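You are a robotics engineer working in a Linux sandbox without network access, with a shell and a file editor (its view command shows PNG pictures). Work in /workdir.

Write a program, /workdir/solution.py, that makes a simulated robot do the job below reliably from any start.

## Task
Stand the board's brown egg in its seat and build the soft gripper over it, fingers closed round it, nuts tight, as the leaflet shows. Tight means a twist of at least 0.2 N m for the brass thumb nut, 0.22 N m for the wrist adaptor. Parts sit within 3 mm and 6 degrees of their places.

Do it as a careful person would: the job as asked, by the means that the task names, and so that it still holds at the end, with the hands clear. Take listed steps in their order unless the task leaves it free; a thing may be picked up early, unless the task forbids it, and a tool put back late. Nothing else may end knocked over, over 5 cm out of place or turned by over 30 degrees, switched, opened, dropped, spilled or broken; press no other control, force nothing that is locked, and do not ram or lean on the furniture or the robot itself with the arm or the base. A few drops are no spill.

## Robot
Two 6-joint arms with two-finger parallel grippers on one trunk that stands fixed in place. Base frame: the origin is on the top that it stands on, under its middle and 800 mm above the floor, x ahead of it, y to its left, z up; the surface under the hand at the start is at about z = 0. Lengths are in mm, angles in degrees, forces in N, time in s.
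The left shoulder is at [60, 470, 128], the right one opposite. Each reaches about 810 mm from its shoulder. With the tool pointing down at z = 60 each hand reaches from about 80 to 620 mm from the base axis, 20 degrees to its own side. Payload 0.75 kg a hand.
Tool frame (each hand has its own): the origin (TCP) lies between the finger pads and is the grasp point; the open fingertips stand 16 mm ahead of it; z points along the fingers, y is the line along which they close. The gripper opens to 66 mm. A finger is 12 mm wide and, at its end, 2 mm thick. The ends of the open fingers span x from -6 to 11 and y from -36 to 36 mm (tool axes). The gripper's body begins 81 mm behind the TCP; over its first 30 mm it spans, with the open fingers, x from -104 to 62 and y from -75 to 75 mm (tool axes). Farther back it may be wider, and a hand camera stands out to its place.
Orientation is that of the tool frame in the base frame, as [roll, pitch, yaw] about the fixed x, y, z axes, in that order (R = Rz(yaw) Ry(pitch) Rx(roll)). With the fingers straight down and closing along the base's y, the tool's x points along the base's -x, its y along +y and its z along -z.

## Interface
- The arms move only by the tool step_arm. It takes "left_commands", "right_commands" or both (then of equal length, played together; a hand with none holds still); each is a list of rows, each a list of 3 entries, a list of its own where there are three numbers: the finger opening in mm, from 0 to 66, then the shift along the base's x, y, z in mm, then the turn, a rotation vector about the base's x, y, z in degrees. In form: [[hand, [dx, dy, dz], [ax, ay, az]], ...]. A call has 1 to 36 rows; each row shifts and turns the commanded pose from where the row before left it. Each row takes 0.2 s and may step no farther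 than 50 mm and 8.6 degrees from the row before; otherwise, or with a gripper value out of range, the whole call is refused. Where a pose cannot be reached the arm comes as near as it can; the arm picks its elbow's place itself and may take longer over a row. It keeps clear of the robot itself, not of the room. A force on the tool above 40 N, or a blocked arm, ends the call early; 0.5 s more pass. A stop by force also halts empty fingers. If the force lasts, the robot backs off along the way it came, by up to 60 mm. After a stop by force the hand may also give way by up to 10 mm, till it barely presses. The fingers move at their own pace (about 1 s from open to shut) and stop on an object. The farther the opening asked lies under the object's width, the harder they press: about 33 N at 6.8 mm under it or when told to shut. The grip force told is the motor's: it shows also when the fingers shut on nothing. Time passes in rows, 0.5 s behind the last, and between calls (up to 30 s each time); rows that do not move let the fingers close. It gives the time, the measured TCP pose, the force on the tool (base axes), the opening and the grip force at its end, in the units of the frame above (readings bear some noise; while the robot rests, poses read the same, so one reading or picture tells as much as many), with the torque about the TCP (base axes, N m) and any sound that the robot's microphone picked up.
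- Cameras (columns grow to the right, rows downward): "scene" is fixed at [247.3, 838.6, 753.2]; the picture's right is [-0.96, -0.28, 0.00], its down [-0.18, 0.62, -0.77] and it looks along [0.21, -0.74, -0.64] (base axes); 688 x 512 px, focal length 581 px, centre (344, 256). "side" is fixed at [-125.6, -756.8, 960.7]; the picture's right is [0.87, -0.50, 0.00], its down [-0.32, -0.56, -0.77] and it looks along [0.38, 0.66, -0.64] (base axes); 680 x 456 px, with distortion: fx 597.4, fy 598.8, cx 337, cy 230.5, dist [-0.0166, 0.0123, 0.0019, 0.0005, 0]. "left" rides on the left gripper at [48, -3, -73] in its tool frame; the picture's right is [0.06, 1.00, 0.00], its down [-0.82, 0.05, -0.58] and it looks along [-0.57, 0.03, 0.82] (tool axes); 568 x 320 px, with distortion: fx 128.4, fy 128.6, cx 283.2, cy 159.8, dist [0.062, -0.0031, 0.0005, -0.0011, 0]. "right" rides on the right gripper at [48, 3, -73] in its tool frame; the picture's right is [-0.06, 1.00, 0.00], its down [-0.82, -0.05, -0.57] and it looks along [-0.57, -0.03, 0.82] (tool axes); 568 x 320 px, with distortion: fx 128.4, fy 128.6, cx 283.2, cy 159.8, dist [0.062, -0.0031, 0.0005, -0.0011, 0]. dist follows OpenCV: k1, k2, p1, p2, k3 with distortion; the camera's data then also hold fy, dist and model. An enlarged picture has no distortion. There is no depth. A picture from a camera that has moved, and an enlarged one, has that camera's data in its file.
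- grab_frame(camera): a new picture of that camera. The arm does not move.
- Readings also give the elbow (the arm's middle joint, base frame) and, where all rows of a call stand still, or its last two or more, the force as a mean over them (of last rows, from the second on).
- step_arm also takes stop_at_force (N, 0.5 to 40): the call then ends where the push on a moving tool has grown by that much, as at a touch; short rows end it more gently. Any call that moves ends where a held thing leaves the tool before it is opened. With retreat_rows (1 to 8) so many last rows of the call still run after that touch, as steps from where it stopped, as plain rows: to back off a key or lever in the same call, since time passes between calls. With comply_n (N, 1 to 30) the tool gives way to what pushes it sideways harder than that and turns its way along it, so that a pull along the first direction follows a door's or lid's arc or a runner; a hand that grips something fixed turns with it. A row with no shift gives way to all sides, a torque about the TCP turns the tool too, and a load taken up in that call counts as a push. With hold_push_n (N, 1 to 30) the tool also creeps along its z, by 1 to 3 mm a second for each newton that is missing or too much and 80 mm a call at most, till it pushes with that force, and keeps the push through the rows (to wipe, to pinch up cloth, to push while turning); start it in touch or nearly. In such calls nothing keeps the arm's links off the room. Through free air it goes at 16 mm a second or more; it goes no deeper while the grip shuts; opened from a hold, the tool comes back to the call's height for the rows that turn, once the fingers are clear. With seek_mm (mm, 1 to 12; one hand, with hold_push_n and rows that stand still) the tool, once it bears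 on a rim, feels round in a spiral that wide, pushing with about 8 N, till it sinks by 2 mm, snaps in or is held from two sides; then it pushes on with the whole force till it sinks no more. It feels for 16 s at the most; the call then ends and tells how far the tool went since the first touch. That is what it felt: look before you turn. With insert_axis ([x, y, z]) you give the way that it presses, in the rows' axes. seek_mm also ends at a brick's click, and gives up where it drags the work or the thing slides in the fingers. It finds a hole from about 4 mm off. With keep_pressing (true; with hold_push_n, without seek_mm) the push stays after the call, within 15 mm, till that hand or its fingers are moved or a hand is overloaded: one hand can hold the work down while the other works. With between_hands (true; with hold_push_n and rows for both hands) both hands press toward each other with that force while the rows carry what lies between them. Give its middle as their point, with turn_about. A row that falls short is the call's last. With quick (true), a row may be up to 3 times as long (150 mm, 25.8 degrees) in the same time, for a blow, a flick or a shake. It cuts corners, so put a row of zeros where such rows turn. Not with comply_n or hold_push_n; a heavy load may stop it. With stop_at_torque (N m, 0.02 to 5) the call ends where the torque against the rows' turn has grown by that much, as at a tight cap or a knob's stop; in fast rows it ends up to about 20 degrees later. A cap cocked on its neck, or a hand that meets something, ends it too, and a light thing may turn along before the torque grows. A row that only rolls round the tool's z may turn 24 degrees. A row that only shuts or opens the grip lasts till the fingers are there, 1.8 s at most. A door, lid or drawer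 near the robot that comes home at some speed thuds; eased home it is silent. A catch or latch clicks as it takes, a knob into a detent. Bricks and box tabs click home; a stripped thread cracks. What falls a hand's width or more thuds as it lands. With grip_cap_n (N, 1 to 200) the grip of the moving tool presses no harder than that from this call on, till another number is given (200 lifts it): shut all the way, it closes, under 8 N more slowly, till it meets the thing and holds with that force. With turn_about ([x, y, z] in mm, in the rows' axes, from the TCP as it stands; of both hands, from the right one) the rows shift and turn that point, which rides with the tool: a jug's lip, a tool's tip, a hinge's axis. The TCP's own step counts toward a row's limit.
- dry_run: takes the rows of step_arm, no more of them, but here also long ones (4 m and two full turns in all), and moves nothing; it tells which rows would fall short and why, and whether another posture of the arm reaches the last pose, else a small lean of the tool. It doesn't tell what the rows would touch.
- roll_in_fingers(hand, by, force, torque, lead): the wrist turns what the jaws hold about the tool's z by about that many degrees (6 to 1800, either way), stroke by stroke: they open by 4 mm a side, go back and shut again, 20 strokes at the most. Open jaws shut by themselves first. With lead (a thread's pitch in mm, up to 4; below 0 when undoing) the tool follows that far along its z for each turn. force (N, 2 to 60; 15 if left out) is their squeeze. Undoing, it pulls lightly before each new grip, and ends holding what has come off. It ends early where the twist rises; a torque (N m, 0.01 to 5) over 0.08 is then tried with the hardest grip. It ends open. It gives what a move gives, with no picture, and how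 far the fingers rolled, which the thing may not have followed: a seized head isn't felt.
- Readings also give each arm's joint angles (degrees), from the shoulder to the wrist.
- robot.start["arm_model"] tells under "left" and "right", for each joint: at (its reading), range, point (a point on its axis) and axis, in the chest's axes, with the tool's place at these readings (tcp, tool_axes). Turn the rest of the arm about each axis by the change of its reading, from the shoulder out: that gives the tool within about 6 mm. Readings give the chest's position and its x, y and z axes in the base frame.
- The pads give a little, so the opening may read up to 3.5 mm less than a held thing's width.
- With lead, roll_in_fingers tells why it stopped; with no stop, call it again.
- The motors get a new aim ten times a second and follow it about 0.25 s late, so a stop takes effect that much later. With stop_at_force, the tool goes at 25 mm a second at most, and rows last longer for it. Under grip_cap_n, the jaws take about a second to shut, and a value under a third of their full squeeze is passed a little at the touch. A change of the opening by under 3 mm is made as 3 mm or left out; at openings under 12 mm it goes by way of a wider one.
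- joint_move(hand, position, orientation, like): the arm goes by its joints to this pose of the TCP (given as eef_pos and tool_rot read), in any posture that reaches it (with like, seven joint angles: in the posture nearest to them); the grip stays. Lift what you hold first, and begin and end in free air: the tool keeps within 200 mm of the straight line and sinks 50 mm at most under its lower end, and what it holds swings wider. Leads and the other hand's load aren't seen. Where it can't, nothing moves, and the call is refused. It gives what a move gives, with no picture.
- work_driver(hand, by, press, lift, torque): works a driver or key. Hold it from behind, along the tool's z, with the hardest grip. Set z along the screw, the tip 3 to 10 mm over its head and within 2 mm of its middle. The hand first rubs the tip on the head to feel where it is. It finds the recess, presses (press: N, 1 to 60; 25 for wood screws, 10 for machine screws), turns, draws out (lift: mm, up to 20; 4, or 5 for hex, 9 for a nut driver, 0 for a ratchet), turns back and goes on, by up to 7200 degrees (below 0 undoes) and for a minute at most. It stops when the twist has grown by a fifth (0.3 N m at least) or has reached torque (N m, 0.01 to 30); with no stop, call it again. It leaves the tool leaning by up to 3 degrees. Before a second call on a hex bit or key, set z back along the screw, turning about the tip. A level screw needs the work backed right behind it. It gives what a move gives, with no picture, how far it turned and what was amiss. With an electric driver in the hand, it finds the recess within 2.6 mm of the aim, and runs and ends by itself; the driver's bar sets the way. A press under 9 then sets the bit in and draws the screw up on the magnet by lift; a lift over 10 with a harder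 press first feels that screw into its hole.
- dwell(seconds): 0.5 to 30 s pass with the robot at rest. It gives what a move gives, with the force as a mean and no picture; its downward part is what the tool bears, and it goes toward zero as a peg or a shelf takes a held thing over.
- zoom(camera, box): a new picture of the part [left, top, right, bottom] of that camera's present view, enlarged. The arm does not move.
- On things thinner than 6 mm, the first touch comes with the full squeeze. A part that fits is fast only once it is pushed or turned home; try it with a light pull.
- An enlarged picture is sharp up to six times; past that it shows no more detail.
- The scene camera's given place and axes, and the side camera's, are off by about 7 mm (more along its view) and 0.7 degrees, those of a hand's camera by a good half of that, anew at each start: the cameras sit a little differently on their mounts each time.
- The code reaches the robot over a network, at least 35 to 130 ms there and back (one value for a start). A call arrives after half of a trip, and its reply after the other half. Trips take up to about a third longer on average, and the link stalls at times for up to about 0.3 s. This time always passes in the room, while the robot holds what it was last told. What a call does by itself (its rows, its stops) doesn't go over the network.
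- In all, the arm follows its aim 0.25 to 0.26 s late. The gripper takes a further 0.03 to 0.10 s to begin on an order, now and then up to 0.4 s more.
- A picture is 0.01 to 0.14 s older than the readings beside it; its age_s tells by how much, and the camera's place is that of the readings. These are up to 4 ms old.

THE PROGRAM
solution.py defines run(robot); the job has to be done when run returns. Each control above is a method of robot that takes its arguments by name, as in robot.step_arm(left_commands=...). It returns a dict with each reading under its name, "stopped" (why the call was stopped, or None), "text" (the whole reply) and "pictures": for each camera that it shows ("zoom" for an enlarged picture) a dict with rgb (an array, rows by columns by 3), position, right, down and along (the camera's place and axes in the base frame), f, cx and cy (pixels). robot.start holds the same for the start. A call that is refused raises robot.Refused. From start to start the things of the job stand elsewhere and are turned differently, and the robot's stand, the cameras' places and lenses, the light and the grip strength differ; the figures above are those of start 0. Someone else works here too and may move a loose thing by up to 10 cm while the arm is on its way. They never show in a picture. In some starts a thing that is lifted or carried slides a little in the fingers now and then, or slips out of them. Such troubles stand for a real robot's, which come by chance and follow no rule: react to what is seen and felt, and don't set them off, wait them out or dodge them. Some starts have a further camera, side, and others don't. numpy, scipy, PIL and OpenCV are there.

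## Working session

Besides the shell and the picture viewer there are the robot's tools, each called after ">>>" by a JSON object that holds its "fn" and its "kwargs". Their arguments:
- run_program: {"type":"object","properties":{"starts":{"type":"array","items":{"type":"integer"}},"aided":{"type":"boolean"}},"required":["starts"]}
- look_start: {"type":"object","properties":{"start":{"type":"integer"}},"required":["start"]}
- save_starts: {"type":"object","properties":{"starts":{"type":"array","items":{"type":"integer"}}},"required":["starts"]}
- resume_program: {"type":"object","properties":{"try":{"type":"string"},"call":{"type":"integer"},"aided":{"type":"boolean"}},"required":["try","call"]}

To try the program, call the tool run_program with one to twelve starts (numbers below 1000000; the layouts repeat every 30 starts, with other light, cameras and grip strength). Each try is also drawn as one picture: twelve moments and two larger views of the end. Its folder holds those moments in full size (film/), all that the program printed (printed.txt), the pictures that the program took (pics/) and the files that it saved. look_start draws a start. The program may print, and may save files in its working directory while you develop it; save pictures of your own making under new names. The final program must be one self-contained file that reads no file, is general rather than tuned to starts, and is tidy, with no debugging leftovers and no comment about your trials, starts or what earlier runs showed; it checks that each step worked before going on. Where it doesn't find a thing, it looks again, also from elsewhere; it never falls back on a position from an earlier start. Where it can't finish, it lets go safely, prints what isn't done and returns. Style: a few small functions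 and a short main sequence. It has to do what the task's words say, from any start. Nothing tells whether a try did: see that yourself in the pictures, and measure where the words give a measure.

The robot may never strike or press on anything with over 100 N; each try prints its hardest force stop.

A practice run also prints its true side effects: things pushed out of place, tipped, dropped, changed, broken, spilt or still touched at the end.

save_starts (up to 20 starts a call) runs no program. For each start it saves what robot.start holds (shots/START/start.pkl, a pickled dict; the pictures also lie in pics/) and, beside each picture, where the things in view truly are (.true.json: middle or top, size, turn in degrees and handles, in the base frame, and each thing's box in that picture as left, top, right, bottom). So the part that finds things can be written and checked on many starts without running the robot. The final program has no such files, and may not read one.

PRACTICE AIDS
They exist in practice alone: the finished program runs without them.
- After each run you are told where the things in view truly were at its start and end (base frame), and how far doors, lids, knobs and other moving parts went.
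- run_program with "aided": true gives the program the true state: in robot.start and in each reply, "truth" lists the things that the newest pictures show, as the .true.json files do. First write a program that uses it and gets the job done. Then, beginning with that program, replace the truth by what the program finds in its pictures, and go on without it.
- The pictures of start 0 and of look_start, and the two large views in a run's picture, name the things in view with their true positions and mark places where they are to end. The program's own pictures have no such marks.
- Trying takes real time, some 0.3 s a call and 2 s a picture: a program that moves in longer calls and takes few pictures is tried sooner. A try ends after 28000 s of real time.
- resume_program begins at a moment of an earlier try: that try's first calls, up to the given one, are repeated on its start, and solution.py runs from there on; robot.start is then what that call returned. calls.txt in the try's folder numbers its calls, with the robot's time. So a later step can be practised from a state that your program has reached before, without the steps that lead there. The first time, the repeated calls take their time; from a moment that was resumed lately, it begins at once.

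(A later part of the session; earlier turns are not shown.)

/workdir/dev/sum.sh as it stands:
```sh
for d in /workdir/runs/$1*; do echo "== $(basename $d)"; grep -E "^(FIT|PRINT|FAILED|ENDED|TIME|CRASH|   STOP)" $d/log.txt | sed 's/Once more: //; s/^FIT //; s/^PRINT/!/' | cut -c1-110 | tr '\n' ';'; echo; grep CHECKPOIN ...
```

>>> {"fn": "run_program", "kwargs": {"starts": [92,95,98,99,100,103,90,112,115,119,101,97], "aided": true}}

```text
start 92: the program ran to its end; ended at 2101 s after 1945 calls; force stops 1, the hardest at 40 N; side effects: trial finger2 is still touched; picture: runs/047_start92/film.png
truly, at the start (base frame, mm): egg seat middle [343.0, 213.0, 37.0], turned 69.0 degrees; test egg middle [280.0, 208.0, 53.0], turned -90.0 degrees; gripper palm middle [483.0, 190.0, 52.0], turned 140.0 degrees; bellows finger middle [457.0, -194.0, 109.0], turned 0.0 degrees; seal ring middle [514.0, -186.0, 23.0], turned -37.0 degrees; bellows finger middle [456.0, -250.0, 109.0], turned 0.0 degrees; seal ring middle [397.0, -331.0, 28.0], turned -132.0 degrees; bellows finger middle [456.0, -306.0, 109.0], turned 0.0 degrees; seal ring middle [349.0, -184.0, 28.0], turned 4.0 degrees; air manifold middle [259.0, -206.0, 29.0], turned -90.0 degrees; brass thumb nut middle [275.0, -21.0, 30.0], turned 77.0 degrees; brass thumb nut middle [343.0, 150.0, 30.0], turned -90.0 degrees; brass thumb nut middle [267.0, 72.0, 30.0], turned 37.0 degrees; wrist adaptor middle [315.0, -340.0, 45.0], turned 14.0 degrees; inlet coupling middle [349.0, 56.0, 30.0], turned 166.0 degrees; trial stand middle [376.0, -50.0, 110.0], turned -90.0 degrees
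truly, at the end (base frame, mm): egg seat middle [309.0, 41.0, 60.0], turned 40.0 degrees; test egg middle [308.0, 36.0, 94.0], turned -175.0 degrees; gripper palm middle [296.0, 4.0, 210.0], turned 123.0 degrees; bellows finger middle [457.0, -200.0, 109.0], turned -1.0 degrees; seal ring middle [517.0, -191.0, 21.0], turned -90.0 degrees; bellows finger middle [275.0, 38.0, 159.0], turned 153.0 degrees; seal ring middle [395.0, -336.0, 28.0], turned -133.0 degrees; bellows finger middle [383.0, 58.0, 203.0], turned 29.0 degrees; seal ring middle [350.0, -188.0, 28.0], turned 3.0 degrees; air manifold middle [259.0, -208.0, 29.0], turned -91.0 degrees; brass thumb nut middle [369.0, -18.0, 193.0], turned 70.0 degrees; brass thumb nut middle [303.0, 82.0, 212.0], turned 146.0 degrees; wrist adaptor middle [313.0, -343.0, 45.0], turned 13.0 degrees; inlet coupling middle [360.0, 63.0, 30.0], turned 166.0 degrees; trial stand middle [322.0, 22.0, 119.0], turned -118.0 degrees; gripper kit board middle [378.0, -54.0, 79.0], turned -91.0 degrees
truly, parts that move: egg box lid turns from 0 (shut) to 150 (open) degrees: -0 at the start, -0 to -0 on the way, -0 at the end

start 95: the program ran to its end; ended at 2409 s after 2180 calls; force stops 0; side effects: trial finger0 is still touched; picture: runs/047_start95/film.png
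truly, at the start (base frame, mm): egg seat middle [489.0, 115.0, 37.0], turned -2.0 degrees; test egg middle [280.0, 258.0, 53.0], turned -90.0 degrees; gripper palm middle [475.0, 293.0, 52.0], turned 57.0 degrees; bellows finger middle [457.0, -144.0, 109.0], turned 0.0 degrees; seal ring middle [353.0, -178.0, 28.0], turned 26.0 degrees; bellows finger middle [457.0, -200.0, 109.0], turned 0.0 degrees; seal ring middle [406.0, -269.0, 28.0], turned -38.0 degrees; bellows finger middle [457.0, -256.0, 109.0], turned 0.0 degrees; seal ring middle [278.0, -26.0, 28.0], turned -33.0 degrees; air manifold middle [244.0, -172.0, 29.0], turned 122.0 degrees; brass thumb nut middle [196.0, 132.0, 8.0], turned 84.0 degrees; brass thumb nut middle [256.0, 11.0, 30.0], turned -87.0 degrees; brass thumb nut middle [326.0, 158.0, 30.0], turned 178.0 degrees; wrist adaptor middle [330.0, -268.0, 45.0], turned -90.0 degrees; inlet coupling middle [317.0, 208.0, 31.0], turned -173.0 degrees; trial stand middle [376.0, 0.0, 110.0], turned -90.0 degrees
truly, at the end (base frame, mm): egg seat middle [387.0, -31.0, 49.0], turned 3.0 degrees; test egg middle [388.0, -29.0, 83.0], turned -146.0 degrees; gripper palm middle [392.0, -19.0, 203.0], turned -26.0 degrees; bellows finger middle [334.0, -126.0, 189.0], turned -116.0 degrees; seal ring middle [355.0, -168.0, 28.0], turned 25.0 degrees; bellows finger middle [423.0, -29.0, 146.0], turned 4.0 degrees; seal ring middle [405.0, -260.0, 28.0], turned -40.0 degrees; bellows finger middle [366.0, -1.0, 146.0], turned 124.0 degrees; seal ring middle [284.0, -14.0, 28.0], turned -34.0 degrees; air manifold middle [200.0, -179.0, 6.0], turned 131.0 degrees; brass thumb nut middle [318.0, -36.0, 190.0], turned -102.0 degrees; brass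 thumb nut middle [427.0, -89.0, 190.0], turned 138.0 degrees; brass thumb nut middle [418.0, 32.0, 190.0], turned -158.0 degrees; wrist adaptor middle [329.0, -257.0, 45.0], turned -91.0 degrees; inlet coupling middle [328.0, 216.0, 30.0], turned -90.0 degrees; trial stand middle [396.0, -44.0, 110.0], turned -146.0 degrees
truly, parts that move: left soft finger lower link turns from 0 (shut) to 40 (open) degrees: -0.1 at the start, -0.1 to -0.1 on the way, -0.1 at the end; left soft finger tip turns from 0 (shut) to 40 (open) degrees: -0 at the start, -0 to -0 on the way, -0 at the end

start 98: the program ran to its end; ended at 3600 s after 3483 calls; force stops 0; side effects: trial nut0 is still touched; picture: runs/047_start98/film.png
truly, at the start (base frame, mm): egg seat middle [439.0, 91.0, 37.0], turned -111.0 degrees; test egg middle [282.0, 318.0, 51.0], turned -35.0 degrees; gripper palm middle [398.0, 250.0, 52.0], turned -90.0 degrees; bellows finger middle [407.0, -94.0, 109.0], turned 0.0 degrees; seal ring middle [464.0, -138.0, 19.0], turned 145.0 degrees; bellows finger middle [407.0, -150.0, 109.0], turned 0.0 degrees; seal ring middle [423.0, 20.0, 28.0], turned -77.0 degrees; bellows finger middle [407.0, -206.0, 109.0], turned 0.0 degrees; seal ring middle [366.0, -151.0, 28.0], turned 17.0 degrees; air manifold middle [230.0, -115.0, 29.0], turned -90.0 degrees; brass thumb nut middle [391.0, 365.0, 27.0], turned 4.0 degrees; brass thumb nut middle [200.0, -24.0, 30.0], turned 14.0 degrees; brass thumb nut middle [451.0, -40.0, 30.0], turned 6.0 degrees; wrist adaptor middle [314.0, -139.0, 45.0], turned 178.0 degrees; inlet coupling middle [129.0, 162.0, 7.0], turned -60.0 degrees; trial stand middle [326.0, 50.0, 110.0], turned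 -90.0 degrees
truly, at the end (base frame, mm): egg seat middle [394.0, 40.0, 54.0], turned -100.0 degrees; test egg middle [369.0, 6.0, 59.0], turned 99.0 degrees; gripper palm middle [395.0, 42.0, 209.0], turned -99.0 degrees; bellows finger middle [411.0, -117.0, 109.0], turned -4.0 degrees; seal ring middle [465.0, -145.0, 19.0], turned 153.0 degrees; bellows finger middle [407.0, -173.0, 109.0], turned -4.0 degrees; seal ring middle [432.0, -7.0, 28.0], turned -82.0 degrees; bellows finger middle [403.0, -229.0, 109.0], turned -4.0 degrees; seal ring middle [367.0, -171.0, 28.0], turned 13.0 degrees; air manifold middle [233.0, -126.0, 29.0], turned -94.0 degrees; brass thumb nut middle [340.0, -11.0, 192.0], turned -179.0 degrees; brass thumb nut middle [452.0, 33.0, 200.0], turned -43.0 degrees; brass thumb nut middle [459.0, -66.0, 30.0], turned 2.0 degrees; wrist adaptor middle [316.0, -155.0, 45.0], turned 174.0 degrees; inlet coupling middle [129.0, 162.0, 7.0], turned -60.0 degrees; trial stand middle [405.0, 39.0, 116.0], turned -99.0 degrees
truly, parts that move: left soft finger tip turns from 0 (shut) to 40 (open) degrees: -0 at the start, -0 to -0 on the way, -0 at the end; air pump switch slides from 0 (shut) to 16 (open) mm: 0 at the start, 0 to 0 on the way, 0 at the end

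start 99: the program ran to its end; ended at 2292 s after 1838 calls; force stops 0; side effects: none; picture: runs/047_start99/film.png
truly, at the start (base frame, mm): egg seat middle [497.0, -14.0, 37.0], turned -13.0 degrees; test egg middle [247.0, -4.0, 51.0], turned -173.0 degrees; gripper palm middle [458.0, 209.0, 52.0], turned 72.0 degrees; bellows finger middle [457.0, -144.0, 109.0], turned 0.0 degrees; seal ring middle [337.0, -318.0, 10.0], turned 58.0 degrees; bellows finger middle [457.0, -200.0, 109.0], turned 0.0 degrees; seal ring middle [414.0, -319.0, 10.0], turned -153.0 degrees; bellows finger middle [457.0, -256.0, 109.0], turned 0.0 degrees; seal ring middle [367.0, -256.0, 28.0], turned -93.0 degrees; air manifold middle [252.0, -162.0, 29.0], turned -37.0 degrees; brass thumb nut middle [262.0, -69.0, 30.0], turned -102.0 degrees; brass thumb nut middle [211.0, 76.0, 8.0], turned -6.0 degrees; brass thumb nut middle [263.0, 131.0, 30.0], turned -98.0 degrees; wrist adaptor middle [287.0, -287.0, 45.0], turned 71.0 degrees; inlet coupling middle [324.0, 131.0, 30.0], turned 154.0 degrees; trial stand middle [376.0, 0.0, 110.0], turned -90.0 degrees
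truly, at the end (base frame, mm): egg seat middle [368.0, 1.0, 49.0], turned -57.0 degrees; test egg middle [367.0, -1.0, 83.0], turned -110.0 degrees; gripper palm middle [362.0, 11.0, 203.0], turned 30.0 degrees; bellows finger middle [387.0, -31.0, 146.0], turned -61.0 degrees; seal ring middle [329.0, 1.0, 203.0], turned 52.0 degrees; bellows finger middle [387.0, 32.0, 146.0], turned 60.0 degrees; seal ring middle [388.0, -34.0, 203.0], turned -164.0 degrees; bellows finger middle [332.0, 0.0, 146.0], turned -180.0 degrees; seal ring middle [389.0, 35.0, 203.0], turned -9.0 degrees; air manifold middle [374.0, -8.0, 214.0], turned 30.0 degrees; brass thumb nut middle [333.0, 61.0, 190.0], turned -122.0 degrees; brass thumb nut middle [333.0, -60.0, 190.0], turned 44.0 degrees; brass thumb nut middle [438.0, 1.0, 190.0], turned -85.0 degrees; wrist adaptor middle [369.0, 0.0, 243.0], turned -33.0 degrees; inlet coupling middle [369.0, 0.0, 266.0], turned 128.0 degrees; trial stand middle [384.0, 1.0, 110.0], turned -90.0 degrees
truly, parts that move: left soft finger tip turns from 0 (shut) to 40 (open) degrees: -0 at the start, -0 to -0 on the way, -0 at the end

start 100: the program ran to its end; ended at 2788 s after 2041 calls; force stops 6, the hardest at 50 N; side effects: trial adaptor is still touched; trial nut2 is still touched; picture: runs/047_start100/film.png
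truly, at the start (base frame, mm): egg seat middle [196.0, 209.0, 37.0], turned -90.0 degrees; test egg middle [75.0, 328.0, 20.0], turned 62.0 degrees; gripper palm middle [376.0, 346.0, 52.0], turned 91.0 degrees; bellows finger middle [407.0, -44.0, 109.0], turned 0.0 degrees; seal ring middle [384.0, 219.0, 28.0], turned -69.0 degrees; bellows finger middle [407.0, -100.0, 109.0], turned 0.0 degrees; seal ring middle [357.0, -59.0, 28.0], turned 85.0 degrees; bellows finger middle [407.0, -156.0, 109.0], turned 0.0 degrees; seal ring middle [211.0, 107.0, 28.0], turned 18.0 degrees; air manifold middle [254.0, -96.0, 29.0], turned 89.0 degrees; brass thumb nut middle [259.0, 388.0, 30.0], turned 88.0 degrees; brass thumb nut middle [448.0, 155.0, 30.0], turned -89.0 degrees; brass thumb nut middle [248.0, 233.0, 30.0], turned 151.0 degrees; wrist adaptor middle [231.0, -196.0, 45.0], turned -49.0 degrees; inlet coupling middle [245.0, 275.0, 30.0], turned -151.0 degrees; trial stand middle [326.0, 100.0, 110.0], turned -90.0 degrees
truly, at the end (base frame, mm): egg seat middle [272.0, 7.0, 48.0], turned 20.0 degrees; test egg middle [275.0, 9.0, 81.0], turned 19.0 degrees; gripper palm middle [260.0, 2.0, 203.0], turned 110.0 degrees; bellows finger middle [372.0, 364.0, 36.0], turned -31.0 degrees; seal ring middle [380.0, 218.0, 27.0], turned -71.0 degrees; bellows finger middle [387.0, -101.0, 108.0], turned -3.0 degrees; seal ring middle [341.0, -62.0, 27.0], turned 82.0 degrees; bellows finger middle [265.0, -140.0, 38.0], turned 137.0 degrees; seal ring middle [202.0, 114.0, 27.0], turned 15.0 degrees; air manifold middle [217.0, -95.0, 28.0], turned 99.0 degrees; brass thumb nut middle [778.0, 174.0, 13.0], turned -163.0 degrees; brass thumb nut middle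 [374.0, 158.0, 35.0], turned -3.0 degrees; brass thumb nut middle [284.0, 76.0, 189.0], turned -124.0 degrees; wrist adaptor middle [260.0, 156.0, 126.0], turned -40.0 degrees; inlet coupling middle [244.0, 280.0, 30.0], turned -154.0 degrees; gripper kit board middle [315.0, 102.0, 79.0], turned -93.0 degrees
truly, parts that move: left soft finger tip turns from 0 (shut) to 40 (open) degrees: -0 at the start, -0 to -0 on the way, -0 at the end

start 103: the program ran to its end; ended at 1838 s after 1528 calls; force stops 0; side effects: none; picture: runs/047_start103/film.png
truly, at the start (base frame, mm): egg seat middle [254.0, 108.0, 37.0], turned -78.0 degrees; test egg middle [204.0, 427.0, 20.0], turned -49.0 degrees; gripper palm middle [496.0, 506.0, 52.0], turned -103.0 degrees; bellows finger middle [457.0, 106.0, 109.0], turned 0.0 degrees; seal ring middle [192.0, 325.0, 5.0], turned 79.0 degrees; bellows finger middle [457.0, 50.0, 109.0], turned 0.0 degrees; seal ring middle [305.0, 117.0, 28.0], turned -177.0 degrees; bellows finger middle [457.0, -6.0, 109.0], turned 0.0 degrees; seal ring middle [490.0, -64.0, 11.0], turned 114.0 degrees; air manifold middle [397.0, -7.0, 29.0], turned 94.0 degrees; brass thumb nut middle [306.0, 448.0, 30.0], turned 107.0 degrees; brass thumb nut middle [339.0, 384.0, 30.0], turned 124.0 degrees; brass thumb nut middle [273.0, 247.0, 30.0], turned 83.0 degrees; wrist adaptor middle [215.0, -29.0, 21.0], turned 86.0 degrees; inlet coupling middle [366.0, 561.0, 21.0], turned 75.0 degrees; trial stand middle [376.0, 250.0, 110.0], turned -90.0 degrees
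truly, at the end (base frame, mm): egg seat middle [361.0, 243.0, 49.0], turned -35.0 degrees; test egg middle [360.0, 242.0, 83.0], turned 70.0 degrees; gripper palm middle [374.0, 243.0, 203.0], turned -92.0 degrees; bellows finger middle [323.0, 244.0, 146.0], turned 178.0 degrees; seal ring middle [319.0, 244.0, 203.0], turned -100.0 degrees; bellows finger middle [380.0, 274.0, 146.0], turned 58.0 degrees; seal ring middle [382.0, 277.0, 203.0], turned 73.0 degrees; bellows finger middle [378.0, 210.0, 146.0], turned -62.0 degrees; seal ring middle [379.0, 207.0, 203.0], turned -111.0 degrees; air manifold middle [364.0, 234.0, 214.0], turned 28.0 degrees; brass thumb nut middle [324.0, 183.0, 190.0], turned 61.0 degrees; brass thumb nut middle [431.0, 241.0, 190.0], turned 117.0 degrees; brass thumb nut middle [327.0, 304.0, 190.0], turned 4.0 degrees; wrist adaptor middle [361.0, 243.0, 243.0], turned 104.0 degrees; inlet coupling middle [366.0, 559.0, 21.0], turned 75.0 degrees; egg middle [299.0, 605.0, 34.0], turned -167.0 degrees
truly, parts that move: left soft finger tip turns from 0 (shut) to 40 (open) degrees: -0 at the start, -0 to -0 on the way, -0 at the end

start 90: the program ran to its end; ended at 1926 s after 1326 calls; force stops 1, the hardest at 40 N; side effects: none; picture: runs/047_start90/film.png
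truly, at the start (base frame, mm): egg seat middle [219.0, 205.0, 18.0], turned 95.0 degrees; test egg middle [342.0, 362.0, 51.0], turned 94.0 degrees; gripper palm middle [490.0, 352.0, 52.0], turned -42.0 degrees; bellows finger middle [457.0, -44.0, 109.0], turned 0.0 degrees; seal ring middle [518.0, -156.0, 21.0], turned 102.0 degrees; bellows finger middle [457.0, -100.0, 109.0], turned 0.0 degrees; seal ring middle [413.0, -22.0, 28.0], turned 82.0 degrees; bellows finger middle [457.0, -156.0, 109.0], turned 0.0 degrees; seal ring middle [282.0, 184.0, 28.0], turned -9.0 degrees; air manifold middle [280.0, -65.0, 29.0], turned -90.0 degrees; brass thumb nut middle [347.0, 276.0, 30.0], turned -73.0 degrees; brass thumb nut middle [295.0, 284.0, 30.0], turned -174.0 degrees; brass thumb nut middle [263.0, 66.0, 30.0], turned -74.0 degrees; wrist adaptor middle [302.0, -194.0, 45.0], turned -32.0 degrees; inlet coupling middle [195.0, 256.0, 7.0], turned 111.0 degrees; trial stand middle [376.0, 100.0, 110.0], turned -90.0 degrees
truly, at the end (base frame, mm): egg seat middle [357.0, -3.0, 48.0], turned -121.0 degrees; test egg middle [400.0, -108.0, 43.0], turned 74.0 degrees; gripper palm middle [370.0, -6.0, 202.0], turned -103.0 degrees; bellows finger middle [449.0, -142.0, 107.0], turned -5.0 degrees; seal ring middle [521.0, -163.0, 20.0], turned 102.0 degrees; bellows finger middle [444.0, -196.0, 107.0], turned -5.0 degrees; seal ring middle [417.0, -135.0, 27.0], turned 90.0 degrees; bellows finger middle [443.0, -264.0, 108.0], turned 176.0 degrees; seal ring middle [293.0, 88.0, 27.0], turned -14.0 degrees; air manifold middle [360.0, -13.0, 211.0], turned 17.0 degrees; brass thumb nut middle [337.0, 64.0, 189.0], turned -111.0 degrees; brass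 thumb nut middle [426.0, -19.0, 189.0], turned 92.0 degrees; brass thumb nut middle [310.0, -54.0, 189.0], turned -124.0 degrees; wrist adaptor middle [279.0, -276.0, 44.0], turned -37.0 degrees; inlet coupling middle [195.0, 256.0, 7.0], turned 111.0 degrees; large foam sheet middle [451.0, 141.0, 6.0], turned -90.0 degrees
truly, parts that move: left soft finger lower link turns from 0 (shut) to 40 (open) degrees: -0.1 at the start, -0.1 to -0.1 on the way, -0.1 at the end; left soft finger tip turns from 0 (shut) to 40 (open) degrees: -0 at the start, -0 to -0 on the way, -0 at the end; air pump switch slides from 0 (shut) to 16 (open) mm: 0 at the start, 0 to 0 on the way, 0 at the end

start 112: the program ran to its end; ended at 2861 s after 2478 calls; force stops 0; side effects: none; picture: runs/047_start112/film.png
truly, at the start (base frame, mm): egg seat middle [503.0, -33.0, 37.0], turned 92.0 degrees; test egg middle [251.0, -9.0, 51.0], turned -162.0 degrees; gripper palm middle [477.0, 202.0, 52.0], turned -85.0 degrees; bellows finger middle [457.0, -194.0, 109.0], turned 0.0 degrees; seal ring middle [280.0, -146.0, 28.0], turned -171.0 degrees; bellows finger middle [456.0, -250.0, 109.0], turned 0.0 degrees; seal ring middle [498.0, -266.0, 28.0], turned 51.0 degrees; bellows finger middle [456.0, -306.0, 109.0], turned 0.0 degrees; seal ring middle [518.0, -304.0, 21.0], turned 84.0 degrees; air manifold middle [280.0, -215.0, 29.0], turned -90.0 degrees; brass thumb nut middle [307.0, 117.0, 30.0], turned 8.0 degrees; brass thumb nut middle [492.0, 33.0, 30.0], turned 173.0 degrees; brass thumb nut middle [203.0, 67.0, 8.0], turned -23.0 degrees; wrist adaptor middle [384.0, -271.0, 45.0], turned -11.0 degrees; inlet coupling middle [190.0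, 225.0, 7.0], turned -130.0 degrees; white mushroom middle [392.0, 455.0, 18.0], turned -132.0 degrees
truly, at the end (base frame, mm): egg seat middle [367.0, -78.0, 49.0], turned 27.0 degrees; test egg middle [367.0, -77.0, 83.0], turned -154.0 degrees; gripper palm middle [379.0, -83.0, 203.0], turned -111.0 degrees; bellows finger middle [374.0, -118.0, 146.0], turned -81.0 degrees; seal ring middle [275.0, -149.0, 28.0], turned -172.0 degrees; bellows finger middle [395.0, -56.0, 146.0], turned 39.0 degrees; seal ring middle [329.0, -65.0, 203.0], turned -60.0 degrees; bellows finger middle [333.0, -66.0, 146.0], turned 159.0 degrees; seal ring middle [398.0, -54.0, 203.0], turned -179.0 degrees; air manifold middle [263.0, -333.0, 29.0], turned 10.0 degrees; brass thumb nut middle [432.0, -103.0, 190.0], turned 15.0 degrees; brass thumb nut middle [355.0, -9.0, 190.0], turned 168.0 degrees; brass thumb nut middle [313.0, -123.0, 190.0], turned 35.0 degrees; wrist adaptor middle [367.0, -79.0, 243.0], turned 66.0 degrees; inlet coupling middle [374.0, -122.0, 216.0], turned 32.0 degrees; egg middle [297.0, 306.0, 34.0], turned -167.0 degrees

start 115: the program ran to its end; ended at 2448 s after 1903 calls; force stops 0; side effects: none; picture: runs/047_start115/film.png
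truly, at the start (base frame, mm): egg seat middle [219.0, 116.0, 18.0], turned 88.0 degrees; test egg middle [565.0, -35.0, 33.0], turned 44.0 degrees; gripper palm middle [448.0, 150.0, 52.0], turned -90.0 degrees; bellows finger middle [457.0, -194.0, 109.0], turned 0.0 degrees; seal ring middle [255.0, 31.0, 28.0], turned 67.0 degrees; bellows finger middle [457.0, -250.0, 109.0], turned 0.0 degrees; seal ring middle [411.0, -214.0, 28.0], turned 95.0 degrees; bellows finger middle [457.0, -306.0, 109.0], turned 0.0 degrees; seal ring middle [235.0, -324.0, 7.0], turned 91.0 degrees; air manifold middle [280.0, -215.0, 29.0], turned -90.0 degrees; brass thumb nut middle [372.0, 259.0, 23.0], turned -149.0 degrees; brass thumb nut middle [214.0, 204.0, 8.0], turned 115.0 degrees; brass thumb nut middle [330.0, 163.0, 30.0], turned 47.0 degrees; wrist adaptor middle [290.0, -394.0, 26.0], turned -5.0 degrees; inlet coupling middle [270.0, -50.0, 30.0], turned -126.0 degrees; trial stand middle [376.0, -50.0, 110.0], turned -90.0 degrees
truly, at the end (base frame, mm): egg seat middle [374.0, -51.0, 49.0], turned -112.0 degrees; test egg middle [375.0, -51.0, 83.0], turned 126.0 degrees; gripper palm middle [387.0, -52.0, 203.0], turned -90.0 degrees; bellows finger middle [392.0, -83.0, 146.0], turned -60.0 degrees; seal ring middle [334.0, -51.0, 203.0], turned 88.0 degrees; bellows finger middle [393.0, -19.0, 146.0], turned 60.0 degrees; seal ring middle [395.0, -15.0, 203.0], turned 136.0 degrees; bellows finger middle [337.0, -51.0, 146.0], turned 179.0 degrees; air manifold middle [379.0, -42.0, 214.0], turned 150.0 degrees; brass thumb nut middle [339.0, 10.0, 190.0], turned 16.0 degrees; brass thumb nut middle [339.0, -112.0, 190.0], turned 0.0 degrees;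 brass thumb nut middle [444.0, -51.0, 190.0], turned 61.0 degrees; wrist adaptor middle [374.0, -52.0, 243.0], turned 85.0 degrees; inlet coupling middle [373.0, -52.0, 266.0], turned -85.0 degrees; trial stand middle [390.0, -51.0, 110.0], turned -90.0 degrees; gripper kit board middle [386.0, -50.0, 79.0], turned -90.0 degrees

start 119: the program ran to its end; ended at 2422 s after 1937 calls; force stops 0; side effects: none; picture: runs/047_start119/film.png
truly, at the start (base frame, mm): egg seat middle [235.0, 219.0, 37.0], turned -7.0 degrees; test egg middle [418.0, 167.0, 51.0], turned -4.0 degrees; gripper palm middle [433.0, 332.0, 52.0], turned -127.0 degrees; bellows finger middle [407.0, -94.0, 109.0], turned 0.0 degrees; seal ring middle [199.0, -41.0, 28.0], turned 72.0 degrees; bellows finger middle [407.0, -150.0, 109.0], turned 0.0 degrees; seal ring middle [274.0, -181.0, 28.0], turned -171.0 degrees; bellows finger middle [407.0, -206.0, 109.0], turned 0.0 degrees; seal ring middle [339.0, -229.0, 28.0], turned -10.0 degrees; air manifold middle [178.0, -119.0, 22.0], turned -81.0 degrees; brass thumb nut middle [179.0, 286.0, 13.0], turned 89.0 degrees; brass thumb nut middle [433.0, 53.0, 30.0], turned -86.0 degrees; brass thumb nut middle [348.0, 181.0, 30.0], turned 10.0 degrees; wrist adaptor middle [470.0, -239.0, 42.0], turned -91.0 degrees; inlet coupling middle [218.0, 108.0, 30.0], turned 119.0 degrees; trial stand middle [326.0, 50.0, 110.0], turned -90.0 degrees
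truly, at the end (base frame, mm): egg seat middle [316.0, 35.0, 49.0], turned -67.0 degrees; test egg middle [315.0, 35.0, 83.0], turned -97.0 degrees; gripper palm middle [309.0, 24.0, 203.0], turned 151.0 degrees; bellows finger middle [335.0, 2.0, 146.0], turned -57.0 degrees; bellows finger middle [334.0, 67.0, 146.0], turned 60.0 degrees; seal ring middle [336.0, -1.0, 203.0], turned 114.0 degrees; bellows finger middle [279.0, 35.0, 146.0], turned -180.0 degrees; seal ring middle [336.0, 69.0, 203.0], turned 48.0 degrees; air manifold middle [306.0, 34.0, 214.0], turned -90.0 degrees; brass thumb nut middle [281.0, -25.0, 190.0], turned 154.0 degrees; brass thumb nut middle [280.0, 96.0, 190.0], turned -43.0 degrees; brass thumb nut middle [386.0, 36.0, 190.0], turned 25.0 degrees; wrist adaptor middle [315.0, 35.0, 243.0], turned 171.0 degrees; inlet coupling middle [316.0, 35.0, 266.0], turned 160.0 degrees; left soft finger tip middle [255.0, -704.0, 108.0], turned to -0.0 degrees (shut 0.0, open 40.0); trial stand middle [332.0, 36.0, 110.0], turned -90.0 degrees
truly, parts that move: air pump switch slides from 0 (shut) to 16 (open) mm: 0 at the start, 0 to 0 on the way, 0 at the end; left soft finger tip turns from 0 (shut) to 40 (open) degrees: -0 at the start, -0 to -0 on the way, -0 at the end; left soft finger upper link turns from 0 (shut) to 40 (open) degrees: -0.1 at the start, -0.1 to -0.1 on the way, -0.1 at the end

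start 101: the program ran to its end; ended at 1576 s after 1284 calls; force stops 0; side effects: trial finger0 is still touched; picture: runs/047_start101/film.png
truly, at the start (base frame, mm): egg seat middle [216.0, 176.0, 18.0], turned 101.0 degrees; test egg middle [193.0, 285.0, 20.0], turned -42.0 degrees; gripper palm middle [499.0, 270.0, 52.0], turned -149.0 degrees; bellows finger middle [457.0, -94.0, 109.0], turned 0.0 degrees; seal ring middle [491.0, -247.0, 28.0], turned -73.0 degrees; bellows finger middle [457.0, -150.0, 109.0], turned 0.0 degrees; seal ring middle [473.0, 39.0, 28.0], turned 77.0 degrees; bellows finger middle [457.0, -206.0, 109.0], turned 0.0 degrees; seal ring middle [439.0, -263.0, 12.0], turned -174.0 degrees; air manifold middle [280.0, -115.0, 29.0], turned -90.0 degrees; brass thumb nut middle [347.0, 310.0, 30.0], turned -90.0 degrees; brass thumb nut middle [208.0, -25.0, 8.0], turned -120.0 degrees; brass thumb nut middle [487.0, -3.0, 30.0], turned -152.0 degrees; wrist adaptor middle [204.0, -227.0, 21.0], turned -87.0 degrees; inlet coupling middle [259.0, 112.0, 30.0], turned -120.0 degrees; trial stand middle [376.0, 50.0, 110.0], turned -90.0 degrees
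truly, at the end (base frame, mm): egg seat middle [374.0, 42.0, 49.0], turned -7.0 degrees; test egg middle [374.0, 42.0, 83.0], turned 113.0 degrees; gripper palm middle [367.0, 30.0, 203.0], turned 150.0 degrees; bellows finger middle [400.0, -112.0, 141.0], turned -179.0 degrees; seal ring middle [505.0, -253.0, 28.0], turned -72.0 degrees; bellows finger middle [466.0, -156.0, 109.0], turned 19.0 degrees; seal ring middle [484.0, 33.0, 28.0], turned 77.0 degrees; bellows finger middle [338.0, 41.0, 146.0], turned -180.0 degrees; seal ring middle [440.0, -267.0, 12.0], turned -179.0 degrees; air manifold middle [293.0, -123.0, 29.0], turned -90.0 degrees; brass thumb nut middle [444.0, 42.0, 190.0], turned -77.0 degrees; brass thumb nut middle [339.0, -18.0, 190.0], turned 43.0 degrees; brass thumb nut middle [339.0, 103.0, 190.0], turned -139.0 degrees; wrist adaptor middle [204.0, -227.0, 21.0], turned -87.0 degrees; inlet coupling middle [270.0, 104.0, 30.0], turned -124.0 degrees; trial stand middle [390.0, 42.0, 110.0], turned -90.0 degrees
truly, parts that move: left soft finger tip turns from 0 (shut) to 40 (open) degrees: -0 at the start, -0 to -0 on the way, -0 at the end

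start 97: the program ran to its end; ended at 2706 s after 2433 calls; force stops 0; side effects: none; picture: runs/047_start97/film.png
truly, at the start (base frame, mm): egg seat middle [268.0, 13.0, 37.0], turned 13.0 degrees; test egg middle [280.0, 358.0, 53.0], turned -90.0 degrees; gripper palm middle [467.0, 350.0, 52.0], turned -123.0 degrees; bellows finger middle [457.0, -44.0, 109.0], turned 0.0 degrees; seal ring middle [492.0, -4.0, 28.0], turned -45.0 degrees; bellows finger middle [457.0, -100.0, 109.0], turned 0.0 degrees; seal ring middle [297.0, -155.0, 28.0], turned -42.0 degrees; bellows finger middle [457.0, -156.0, 109.0], turned 0.0 degrees; seal ring middle [481.0, 157.0, 28.0], turned 62.0 degrees; air manifold middle [238.0, -75.0, 26.0], turned -8.0 degrees; brass thumb nut middle [333.0, 377.0, 30.0], turned 155.0 degrees; brass thumb nut middle [328.0, 225.0, 30.0], turned -103.0 degrees; brass thumb nut middle [363.0, -68.0, 30.0], turned 0.0 degrees; wrist adaptor middle [397.0, -174.0, 45.0], turned -119.0 degrees; inlet coupling middle [246.0, 64.0, 30.0], turned -152.0 degrees; trial stand middle [376.0, 100.0, 110.0], turned -90.0 degrees
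truly, at the end (base frame, mm): egg seat middle [334.0, 86.0, 49.0], turned 58.0 degrees; test egg middle [335.0, 87.0, 83.0], turned -66.0 degrees; gripper palm middle [328.0, 75.0, 203.0], turned 149.0 degrees; bellows finger middle [352.0, 117.0, 146.0], turned 59.0 degrees; seal ring middle [459.0, 155.0, 30.0], turned -112.0 degrees; bellows finger middle [351.0, 54.0, 146.0], turned -61.0 degrees; seal ring middle [353.0, 50.0, 203.0], turned 89.0 degrees; bellows finger middle [292.0, 86.0, 146.0], turned 179.0 degrees; seal ring middle [289.0, 86.0, 203.0], turned 110.0 degrees; air manifold middle [324.0, 87.0, 217.0], turned -91.0 degrees; brass thumb nut middle [299.0, 26.0, 190.0], turned 89.0 degrees; brass thumb nut middle [404.0, 86.0, 190.0], turned -138.0 degrees; brass thumb nut middle [299.0, 147.0, 190.0], turned -63.0 degrees; wrist adaptor middle [334.0, 86.0, 247.0], turned 36.0 degrees; inlet coupling middle [249.0, 54.0, 30.0], turned -156.0 degrees; left soft finger tip middle [305.0, -654.0, 108.0], turned to -0.0 degrees (shut 0.0, open 40.0)
truly, parts that move: left soft finger tip turns from 0 (shut) to 40 (open) degrees: -0 at the start, -0 to -0 on the way, -0 at the end; left soft finger upper link turns from 0 (shut) to 40 (open) degrees: -0.1 at the start, -0.1 to -0.1 on the way, -0.1 at the end
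```

```bash
cd /workdir; sh dev/sum.sh 047 | cut -c1-1500; grep -h "SOUND\|KEY" runs/047*/log.txt | cut -c1-150 | head -40
```

```text
== 047_start100
seat 1;egg 1;palm 1;nut 1;! 375 the fingers missed the nut.;! 389 the nut is not where it was seen.;! 485 the fingers missed the nut.;FAILED the nut is not fitted;nut 2;! 648 the nut does not go home.;! 855 the nut does not go home.;! 1080 the nut does not go home.;FAILED the nut is not fitted;nut 3;! 1294 the nut does not go home.;! 1407 the left hand met something.;! 1435 the left hand met something.;FAILED the nut is not fitted;finger 1;   STOP 1514 stopped in row 29 (right hand): the force on the tool passed its limit at 40 N (the readings are ;! 1514 the right arm met something.;! 1523 the finger has slipped.;! 1576 the finger has slipped.;FAILED the right hand met something;finger 2;! 1603 the finger is not where it was seen.;! 1621 the right hand met something.;! 1674 the left hand met something.;FAILED the left hand met something;finger 3;   STOP 1685 stopped in row 3 (left hand): the force on the tool passed its limit at 40 N (the readings are fr;! 1685 the left arm met something.;   STOP 1694 stopped in row 4 (left hand): the force on the tool passed its limit at 40 N (the readings are fr;! 1694 the left hand met something.;! 1728 the finger is not where it was seen.;FAILED the finger is not fitted;manifold 1;   STOP 1736 stopped in row 2 (left hand): the force on the tool passed its limit at 50 N (the readings are fr;! 1736 the left arm met something.;! 1757 the manifold is not where it was seen.;   STOP 1783 stopped in row 3 (left hand): the force on the tool pass
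CHECKPOINT 2041 t 2788 wall 6106 cpu 1064 {'step_arm': [1393, 3313, 2774], 'grab_frame': [237, 317, 0], 'zoom': [411, 801, 0]}
== 047_start101
seat 1;egg 1;palm 1;nut 1;nut 2;nut 3;finger 1;finger 2;! 1192 the fingers missed the finger.;! 1217 the fingers missed the finger.;! 1269 the right hand met something.;CRASH Traceback (most recent call last):;
CHECKPOINT 1284 t 1576 wall 3038 cpu 199 {'step_arm': [944, 2179, 1561], 'grab_frame': [99, 85, 0], 'zoom': [241, 231, 0]}
== 047_start103
seat 1;egg 1;palm 1;nut 1;! 285 the nut is not where it was.;! 295 the nut is not where it was seen.;nut 2;nut 3;finger 1;finger 2;finger 3;ring 1;ring 2;ring 3;! 1230 there is no room round the ring.;manifold 1;adaptor 1;coupling 1;! 1510 there is no room round the coupling.;! 1520 no hand gets at the coupling.;! 1524 no hand gets at the coupling.;FAILED the coupling is not fitted;
CHECKPOINT 1528 t 1823 wall 3595 cpu 261 {'step_arm': [1032, 2523, 1809], 'grab_frame': [156, 128, 0], 'zoom': [340, 326, 0]}
== 047_start112
seat 1;egg 1;palm 1;nut 1;nut 2;nut 3;finger 1;finger 2;finger 3;ring 1;ring 2;! 1408 the ring is not where it was seen.;ring 3;! 1535 the ring is not where it was.;! 1589 the left hand met something.;! 1725 the ring does not sit right.;FAILED the ring is not fitted;manifold 1;! 1854 the manifold does not go home.;! 1996 the manifold does not go home.;! 2190 the manifold does not go home.;FAILED the manifold is not fitted;adaptor 1;coupling 1;! 2399 the coupling is not where it was seen.;! 2420 the coupling is not where it was seen.;! 2474 no coupling is to be seen.;FAILED the coupling is not fitted;
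CHECKPOINT 2478 t 2858 wall 5616 cpu 369 {'step_arm': [1731, 4141, 2844], 'grab_frame': [208, 162, 0], 'zoom': [539, 542, 0]}
== 047_start115
seat 1;egg 1;palm 1;nut 1;nut 2;nut 3;finger 1;finger 2;finger 3;ring 1;ring 2;ring 3;manifold 1;! 1519 the manifold does not sit right.;! 1565 the manifold does not sit right.;! 1617 the manifold does not sit right.;FAILED the manifold is not fitted;adaptor 1;! 1627 the adaptor is not where it was seen.;coupling 1;
CHECKPOINT 1903 t 2447 wall 4683 cpu 321 {'step_arm': [1309, 3388, 2431], 'grab_frame': [179, 146, 0], 'zoom': [415, 422, 0]}
== 047_start119
seat 1;egg 1;! 138 the left hand met something.;palm 1;nut 1;nut 2;nut 3;finger 1;finger 2;! 1062 the finger does not sit right.;finger 3;ring 1;ring 2;ring 3;manifold 1;! 1519 the manifold does not sit right.;! 1568 the manifold does not sit right.;! 1618 the manifold does not sit right.;FAILED the manifold is not fitted;adaptor 1;coupling 1;! 1845 the coupling does not sit right.;! 1896 the coupling does not sit right.;
CHECKPOINT 1937 t 2422 wall 4533 cpu 290 {'step_arm': [1339, 3258, 2407], 'grab_frame': [188, 153, 0], 'zoom': [410, 411, 0]}
== 047_start90
seat 1;! 221 the seat does not come into a useful grip.;egg 1;palm 1;nut 1;nut 2;nut 3;finger 1;! 1080 the right hand met something.;! 1088 the right hand met something.;! 1097 the right hand met something.;FAILED the right hand met something;finger 2;   STOP 1108 stopped in row 5 (right hand): the force on the tool passed its limit at 40 N (the readings are f;! 1108 the right arm met something.;! 1117 the right hand met something.;! 1126 the right hand met something.;FAILED the right hand met something;finger 3;! 1139 the finger is not where it was.;! 1150 the finger is not where it was seen.;! 1164 the finger is not where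 it was.;FAILED the finger is not fitted;manifold 1;adaptor 1;! 1244 the adaptor is not where it was seen.;! 1304 the adaptor is not where it was seen.;! 1322 the adaptor is not where it was seen.;FAILED the adaptor is not fitted;
CHECKPOINT 1326 t 1920 wall 3692 cpu 365 {'step_arm': [907, 2417, 1906], 'grab_frame': [156, 174, 0], 'zoom': [263, 290, 0]}
== 047_start92
seat 1;egg 1;palm 1;nut 1;nut 2;   STOP 1403 stopped in row 1 (left hand): the held thing left the tool; the commanded pose is now the measure;! 1409 the fingers missed the nut.;! 1523 the left hand met something.;! 1557 the left hand met something.;FAILED the left hand met something;nut 3;! 1573 the left hand met something.;! 1582 the left hand met something.;! 1591 the left hand met something.;   STOP 1597 stopped in row 1 (left hand): the force on the tool passed its limit at 40 N (the readings are fr;FAILED the left hand met something;finger 1;   STOP 1600 stopped in row 5 (left hand): the held thing left the tool; the commanded pose is now the measure;! 1600 the left arm met something.;! 1721 the finger does not sit right.;finger 2;! 1929 the right hand met something.;CRASH Traceback (most recent call last):;
CHECKPOINT 1945 t 2101 wall 4554 cpu 319 {'step_arm': [1564, 3347, 2086], 'grab_frame': [93, 87, 0], 'zoom': [288, 360, 0]}
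== 047_start95
seat 1;egg 1;palm 1;nut 1;nut 2;nut 3;finger 1;finger 2;finger 3;! 2164 the finger does not go into its slot.;CRASH Traceback (most recent call last):;
CHECKPOINT 2180 t 2409 wall 4763 cpu 283 {'step_arm': [1735, 3537, 2394], 'grab_frame': [84, 75, 0], 'zoom': [361, 426, 0]}
== 047_start97
seat 1;egg 1;palm 1;nut 1;! 292 the nut is not where it was.;nut 2;! 523 the nut is not where it was seen.;nut 3;finger 1;finger 2;finger 3;ring 1;! 1544 the ring has slipped.;ring 2;! 1761 the ring does not sit right.;! 1771 the ring is not where it was seen.;! 1849 the ring has slipped.;FAILED the ring is not fitted;ring 3;manifold 1;! 2030 the manifold does not sit right.;! 2087 the manifold does not sit right.;! 2130 the manifold does not sit right.;FAILED the manifold is not fitted;adaptor 1;! 2331 the adaptor does not sit right.;! 2385 the adaptor does not sit right.;! 2429 the adaptor does not sit right.;FAILED the adaptor is not fitted;
CHECKPOINT 2433 t 2705 wall 5383 cpu 353 {'step_arm': [1723, 3910, 2690], 'grab_frame': [211, 162, 0], 'zoom': [499, 477, 0]}
== 047_start98
seat 1;! 183 the seat does not go home.;! 287 the seat does not sit right.;egg 1;palm 1;nut 1;! 993 the fingers missed the nut.;! 1913 the nut does not get tight.;! 3153 the nut does not get tight.;FAILED the nut is not fitted;nut 2;! 3188 the left hand met something.;! 3197 the left hand met something.;   STOP 3205 stopped in row 12 (left hand): the held thing left the tool; the commanded pose is now the measur;! 3205 the left hand met something.;FAILED the nut is not fitted;nut 3;TIME UP;
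CHECKPOINT 3483 t 3600 wall 8570 cpu 288 {'step_arm': [3055, 7457, 3585], 'grab_frame': [109, 115, 0], 'zoom': [319, 303, 0]}
== 047_start99
seat 1;egg 1;palm 1;nut 1;nut 2;nut 3;! 762 the left hand met something.;finger 1;finger 2;finger 3;ring 1;ring 2;ring 3;manifold 1;adaptor 1;coupling 1;! 1752 the coupling is not where it was seen.;
CHECKPOINT 1838 t 2291 wall 4400 cpu 291 {'step_arm': [1308, 3226, 2276], 'grab_frame': [144, 107, 0], 'zoom': [386, 360, 0]}
   KEY 15 2.61 times; it has an f, cx and cy of its own 
   KEY 22 2.70 times; it has an f, cx and cy of its own 
   KEY 25 2.68 times; it has an f, cx and cy of its own 
   KEY 31 2.69 times; it has an f, cx and cy of its own 
   KEY 37 2.79 times; it has an f, cx and cy of its own 
   KEY 40 5.60 times; it has an f, cx and cy of its own 
   KEY 43 5.72 times; it has an f, cx and cy of its own 
   KEY 44 left_mean force [-0.27, 4.07, -0.31]
   KEY 44 right_mean force [0.25, -0.15, 0.21]
   KEY 48 3.81 times; it has an f, cx and cy of its own 
   KEY 53 3.55 times; it has an f, cx and cy of its own 
   KEY 63 3.76 times; it has an f, cx and cy of its own 
   KEY 66 2.48 times; it has an f, cx and cy of its own 
   KEY 70 2.84 times; it has an f, cx and cy of its own 
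   KEY 73 3.25 times; it has an f, cx and cy of its own 
   KEY 74 6.00 times; it has an f, cx and cy of its own 
   KEY 79 3.32 times; it has an f, cx and cy of its own 
   KEY 81 5.99 times; it has an f, cx and cy of its own 
   KEY 90 3.91 times; it has an f, cx and cy of its own 
   KEY 100 2.98 times; it has an f, cx and cy of its own 
   KEY 103 5.07 times; it has an f, cx and cy of its own 
   KEY 106 5.08 times; it has an f, cx and cy of its own 
   KEY 109 5.04 times; it has an f, cx and cy of its own 
   KEY 113 4.23 times; it has an f, cx and cy of its own 
   KEY 118 3.44 times; it has an f, cx and cy of its own 
   KEY 128 2.36 times; it has an f, cx and cy of its own 
   KEY 132 2.76 times; it has an f, cx and cy of its own 
   KEY 135 3.04 times; it has an f, cx and cy of its own 
   KEY 140 3.09 times; it has an f, cx and cy of its own 
   KEY 156 2.66 times; it has an f, cx and cy of its own 
   KEY 159 4.57 times; it has an f, cx and cy of its own 
   KEY 162 2.96 times; it has an f, cx and cy of its own 
   KEY 165 3.00 times; it has an f, cx and cy of its own 
   KEY 169 1.65 times; it has an f, cx and cy of its own 
   KEY 174 1.31 times; it has an f, cx and cy of its own 
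   KEY 185 1.12 times; it has an f, cx and cy of its own 
   KEY 188 1.08 times; it has an f, cx and cy of its own 
   KEY 195 4.31 times; it has an f, cx and cy of its own 
   KEY 196 4.81 times; it has an f, cx and cy of its own 
   KEY 198 4.32 times; it has an f, cx and cy of its own 
```

```bash
cd /workdir; sed -i '/KEY [0-9]* [0-9.]* times/d' runs/047*/log.txt; grep  "SOUND\|KEY" runs/047*/log.txt | grep -v "mean force" | cut -c6-190 | head -60; grep -A14 CRASH runs/047_start{92,95,101}/log.txt | grep -i "error\|line" | cut -c1-170 | tail -24
```

```text
047_start100/log.txt:   KEY 362 stopped in row 6 (left hand) the held thing left the tool; the commanded pose is now the measured one
047_start100/log.txt:   KEY 470 heard thud
047_start100/log.txt:   SOUND 470 heard thud
047_start100/log.txt:   KEY 1174 the left tool went since the first touch [-3.1, -0.2, -7.2]
047_start100/log.txt:   KEY 1174 stopped in row 2 (left hand) it sank and bears again, or is held from two sides; the commanded pose is now the measured one
047_start100/log.txt:   KEY 1514 stops so far 1, the hardest at 40 N
047_start100/log.txt:   KEY 1514 stopped in row 29 (right hand) the force on the tool passed its limit at 40 N (the readings are from after the stop); the commanded
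047_start100/log.txt:   KEY 1685 stopped in row 3 (left hand) the force on the tool passed its limit at 40 N (the readings are from after the stop); the commanded
047_start100/log.txt:   KEY 1694 stopped in row 4 (left hand) the force on the tool passed its limit at 40 N (the readings are from after the stop); the commanded
047_start100/log.txt:   SOUND 1776 heard thud
047_start100/log.txt:   KEY 2041 stopped in row 3 (right hand) the force on the tool passed its limit at 44 N (the readings are from after the stop); the commanded
047_start101/log.txt:   KEY 532 stopped in row 4 (left hand) the torque grew by the amount asked; the commanded pose is now the measured one
047_start101/log.txt:   KEY 709 stopped in row 6 (left hand) the torque grew by the amount asked; the commanded pose is now the measured one
047_start101/log.txt:   KEY 942 stopped in row 6 (right hand) the torque grew by the amount asked; the commanded pose is now the measured one
047_start103/log.txt:   KEY 127 left hand out of reach, approached as far as the arm can row 1 (row 1: the arm would meet the robot's body; short by 4.0 mm and 0.0 degrees)
047_start103/log.txt:   KEY 443 stopped in row 4 (left hand) the torque grew by the amount asked; the commanded pose is now the measured one
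047_start103/log.txt:   KEY 596 stopped in row 10 (left hand) the torque grew by the amount asked; the commanded pose is now the measured one
047_start103/log.txt:   KEY 1190 the left tool went since the first touch [-1.3, 0.3, -6.3]
047_start103/log.txt:   KEY 1488 stopped in row 6 (left hand) the torque grew by the amount asked; the commanded pose is now the measured one
047_start112/log.txt:   KEY 527 stopped in row 5 (right hand) the torque grew by the amount asked; the commanded pose is now the measured one
047_start112/log.txt:   KEY 766 stopped in row 4 (right hand) the torque grew by the amount asked; the commanded pose is now the measured one
047_start112/log.txt:   KEY 1701 the right tool went since the first touch [-2.8, -3.2, -2.8]
047_start112/log.txt:   KEY 1701 stopped in row 2 (right hand) it sank and bears again, or is held from two sides; the commanded pose is now the measured one
047_start112/log.txt:   KEY 2007 right hand out of reach, approached as far as the arm can row 1 (row 1: joint 5 at its end (1 is at the shoulder); short by 8.0 mm and 0.0 degrees)
047_start112/log.txt:   KEY 2371 stopped in row 7 (right hand) the torque grew by the amount asked; the commanded pose is now the measured one
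047_start115/log.txt:   KEY 520 stopped in row 6 (right hand) the torque grew by the amount asked; the commanded pose is now the measured one
047_start115/log.txt:   KEY 726 stopped in row 4 (left hand) the torque grew by the amount asked; the commanded pose is now the measured one
047_start115/log.txt:   KEY 935 stopped in row 9 (right hand) the torque grew by the amount asked; the commanded pose is now the measured one
047_start115/log.txt:   KEY 1277 the right tool went since the first touch [-1.5, -0.5, -18.6]
047_start115/log.txt:   KEY 1277 stopped in row 2 (right hand) it sank and bears again, or is held from two sides; the commanded pose is now the measured one
047_start115/log.txt:   KEY 1775 stopped in row 3 (right hand) the torque grew by the amount asked; the commanded pose is now the measured one
047_start115/log.txt:   KEY 1892 heard snap
047_start115/log.txt:   SOUND 1892 heard snap
047_start119/log.txt:   KEY 501 stopped in row 3 (left hand) the torque grew by the amount asked; the commanded pose is now the measured one
047_start119/log.txt:   KEY 665 stopped in row 10 (left hand) the torque grew by the amount asked; the commanded pose is now the measured one
047_start119/log.txt:   KEY 839 stopped in row 10 (right hand) the torque grew by the amount asked; the commanded pose is now the measured one
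047_start119/log.txt:   KEY 1292 the left tool went since the first touch [0.1, -0.7, -2.7]
047_start119/log.txt:   KEY 1292 stopped in row 2 (left hand) it sank and bears again, or is held from two sides; the commanded pose is now the measured one
047_start119/log.txt:   KEY 1364 the right tool went since the first touch [-0.5, -1.3, -7.9]
047_start119/log.txt:   KEY 1364 stopped in row 2 (right hand) it sank and bears again, or is held from two sides; the commanded pose is now the measured one
047_start119/log.txt:   KEY 1747 stopped in row 5 (left hand) the torque grew by the amount asked; the commanded pose is now the measured one
047_start119/log.txt:   KEY 1923 heard snap
047_start119/log.txt:   SOUND 1923 heard snap
047_start90/log.txt:   KEY 620 stopped in row 8 (left hand) the torque grew by the amount asked; the commanded pose is now the measured one
047_start90/log.txt:   KEY 786 stopped in row 5 (left hand) the torque grew by the amount asked; the commanded pose is now the measured one
047_start90/log.txt:   KEY 880 the left tool went since the first touch [0.1, 2.1, -6.2]
047_start90/log.txt:   KEY 880 stopped in row 2 (left hand) it sank and bears again, or is held from two sides; the commanded pose is now the measured one
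047_start90/log.txt:   KEY 997 stopped in row 6 (left hand) the torque grew by the amount asked; the commanded pose is now the measured one
047_start90/log.txt:   KEY 1108 stops so far 1, the hardest at 40 N
047_start90/log.txt:   KEY 1108 stopped in row 5 (right hand) the force on the tool passed its limit at 40 N (the readings are from after the stop); the commanded
047_start90/log.txt:   KEY 1136 heard thud, thud
047_start90/log.txt:   SOUND 1136 heard thud, thud
047_start92/log.txt:   KEY 508 stopped in row 4 (right hand) the torque grew by the amount asked; the commanded pose is now the measured one
047_start92/log.txt:   KEY 526 stopped in row 3 (right hand) the torque grew by the amount asked; the commanded pose is now the measured one
047_start92/log.txt:   KEY 811 stopped in row 6 (left hand) the torque grew by the amount asked; the commanded pose is now the measured one
047_start92/log.txt:   KEY 829 stopped in row 2 (left hand) the torque grew by the amount asked; the commanded pose is now the measured one
047_start92/log.txt:   KEY 842 stopped in row 3 (left hand) the torque grew by the amount asked; the commanded pose is now the measured one
047_start92/log.txt:   KEY 873 stopped in row 4 (left hand) the torque grew by the amount asked; the commanded pose is now the measured one
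047_start92/log.txt:   KEY 1403 stopped in row 1 (left hand) the held thing left the tool; the commanded pose is now the measured one
047_start92/log.txt:   KEY 1475 left hand out of reach, approached as far as the arm can row 6 (row 6: joint 6 at its end (1 is at the shoulder); short by 2.0 mm and 25.0 degrees)
runs/047_start92/log.txt-  File "solution.py", line 2448, in run
runs/047_start92/log.txt-  File "solution.py", line 2130, in build
runs/047_start92/log.txt-  File "solution.py", line 2435, in fit
runs/047_start92/log.txt-  File "solution.py", line 2342, in fit
runs/047_start92/log.txt-  File "solution.py", line 2104, in fit
runs/047_start95/log.txt-  File "solution.py", line 2448, in run
runs/047_start95/log.txt-  File "solution.py", line 2130, in build
runs/047_start95/log.txt-  File "solution.py", line 2435, in fit
runs/047_start95/log.txt-  File "solution.py", line 2342, in fit
runs/047_start95/log.txt-  File "solution.py", line 2104, in fit
runs/047_start101/log.txt-  File "solution.py", line 2448, in run
runs/047_start101/log.txt-  File "solution.py", line 2130, in build
runs/047_start101/log.txt-  File "solution.py", line 2435, in fit
runs/047_start101/log.txt-  File "solution.py", line 2342, in fit
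runs/047_start101/log.txt-  File "solution.py", line 2118, in fit
```

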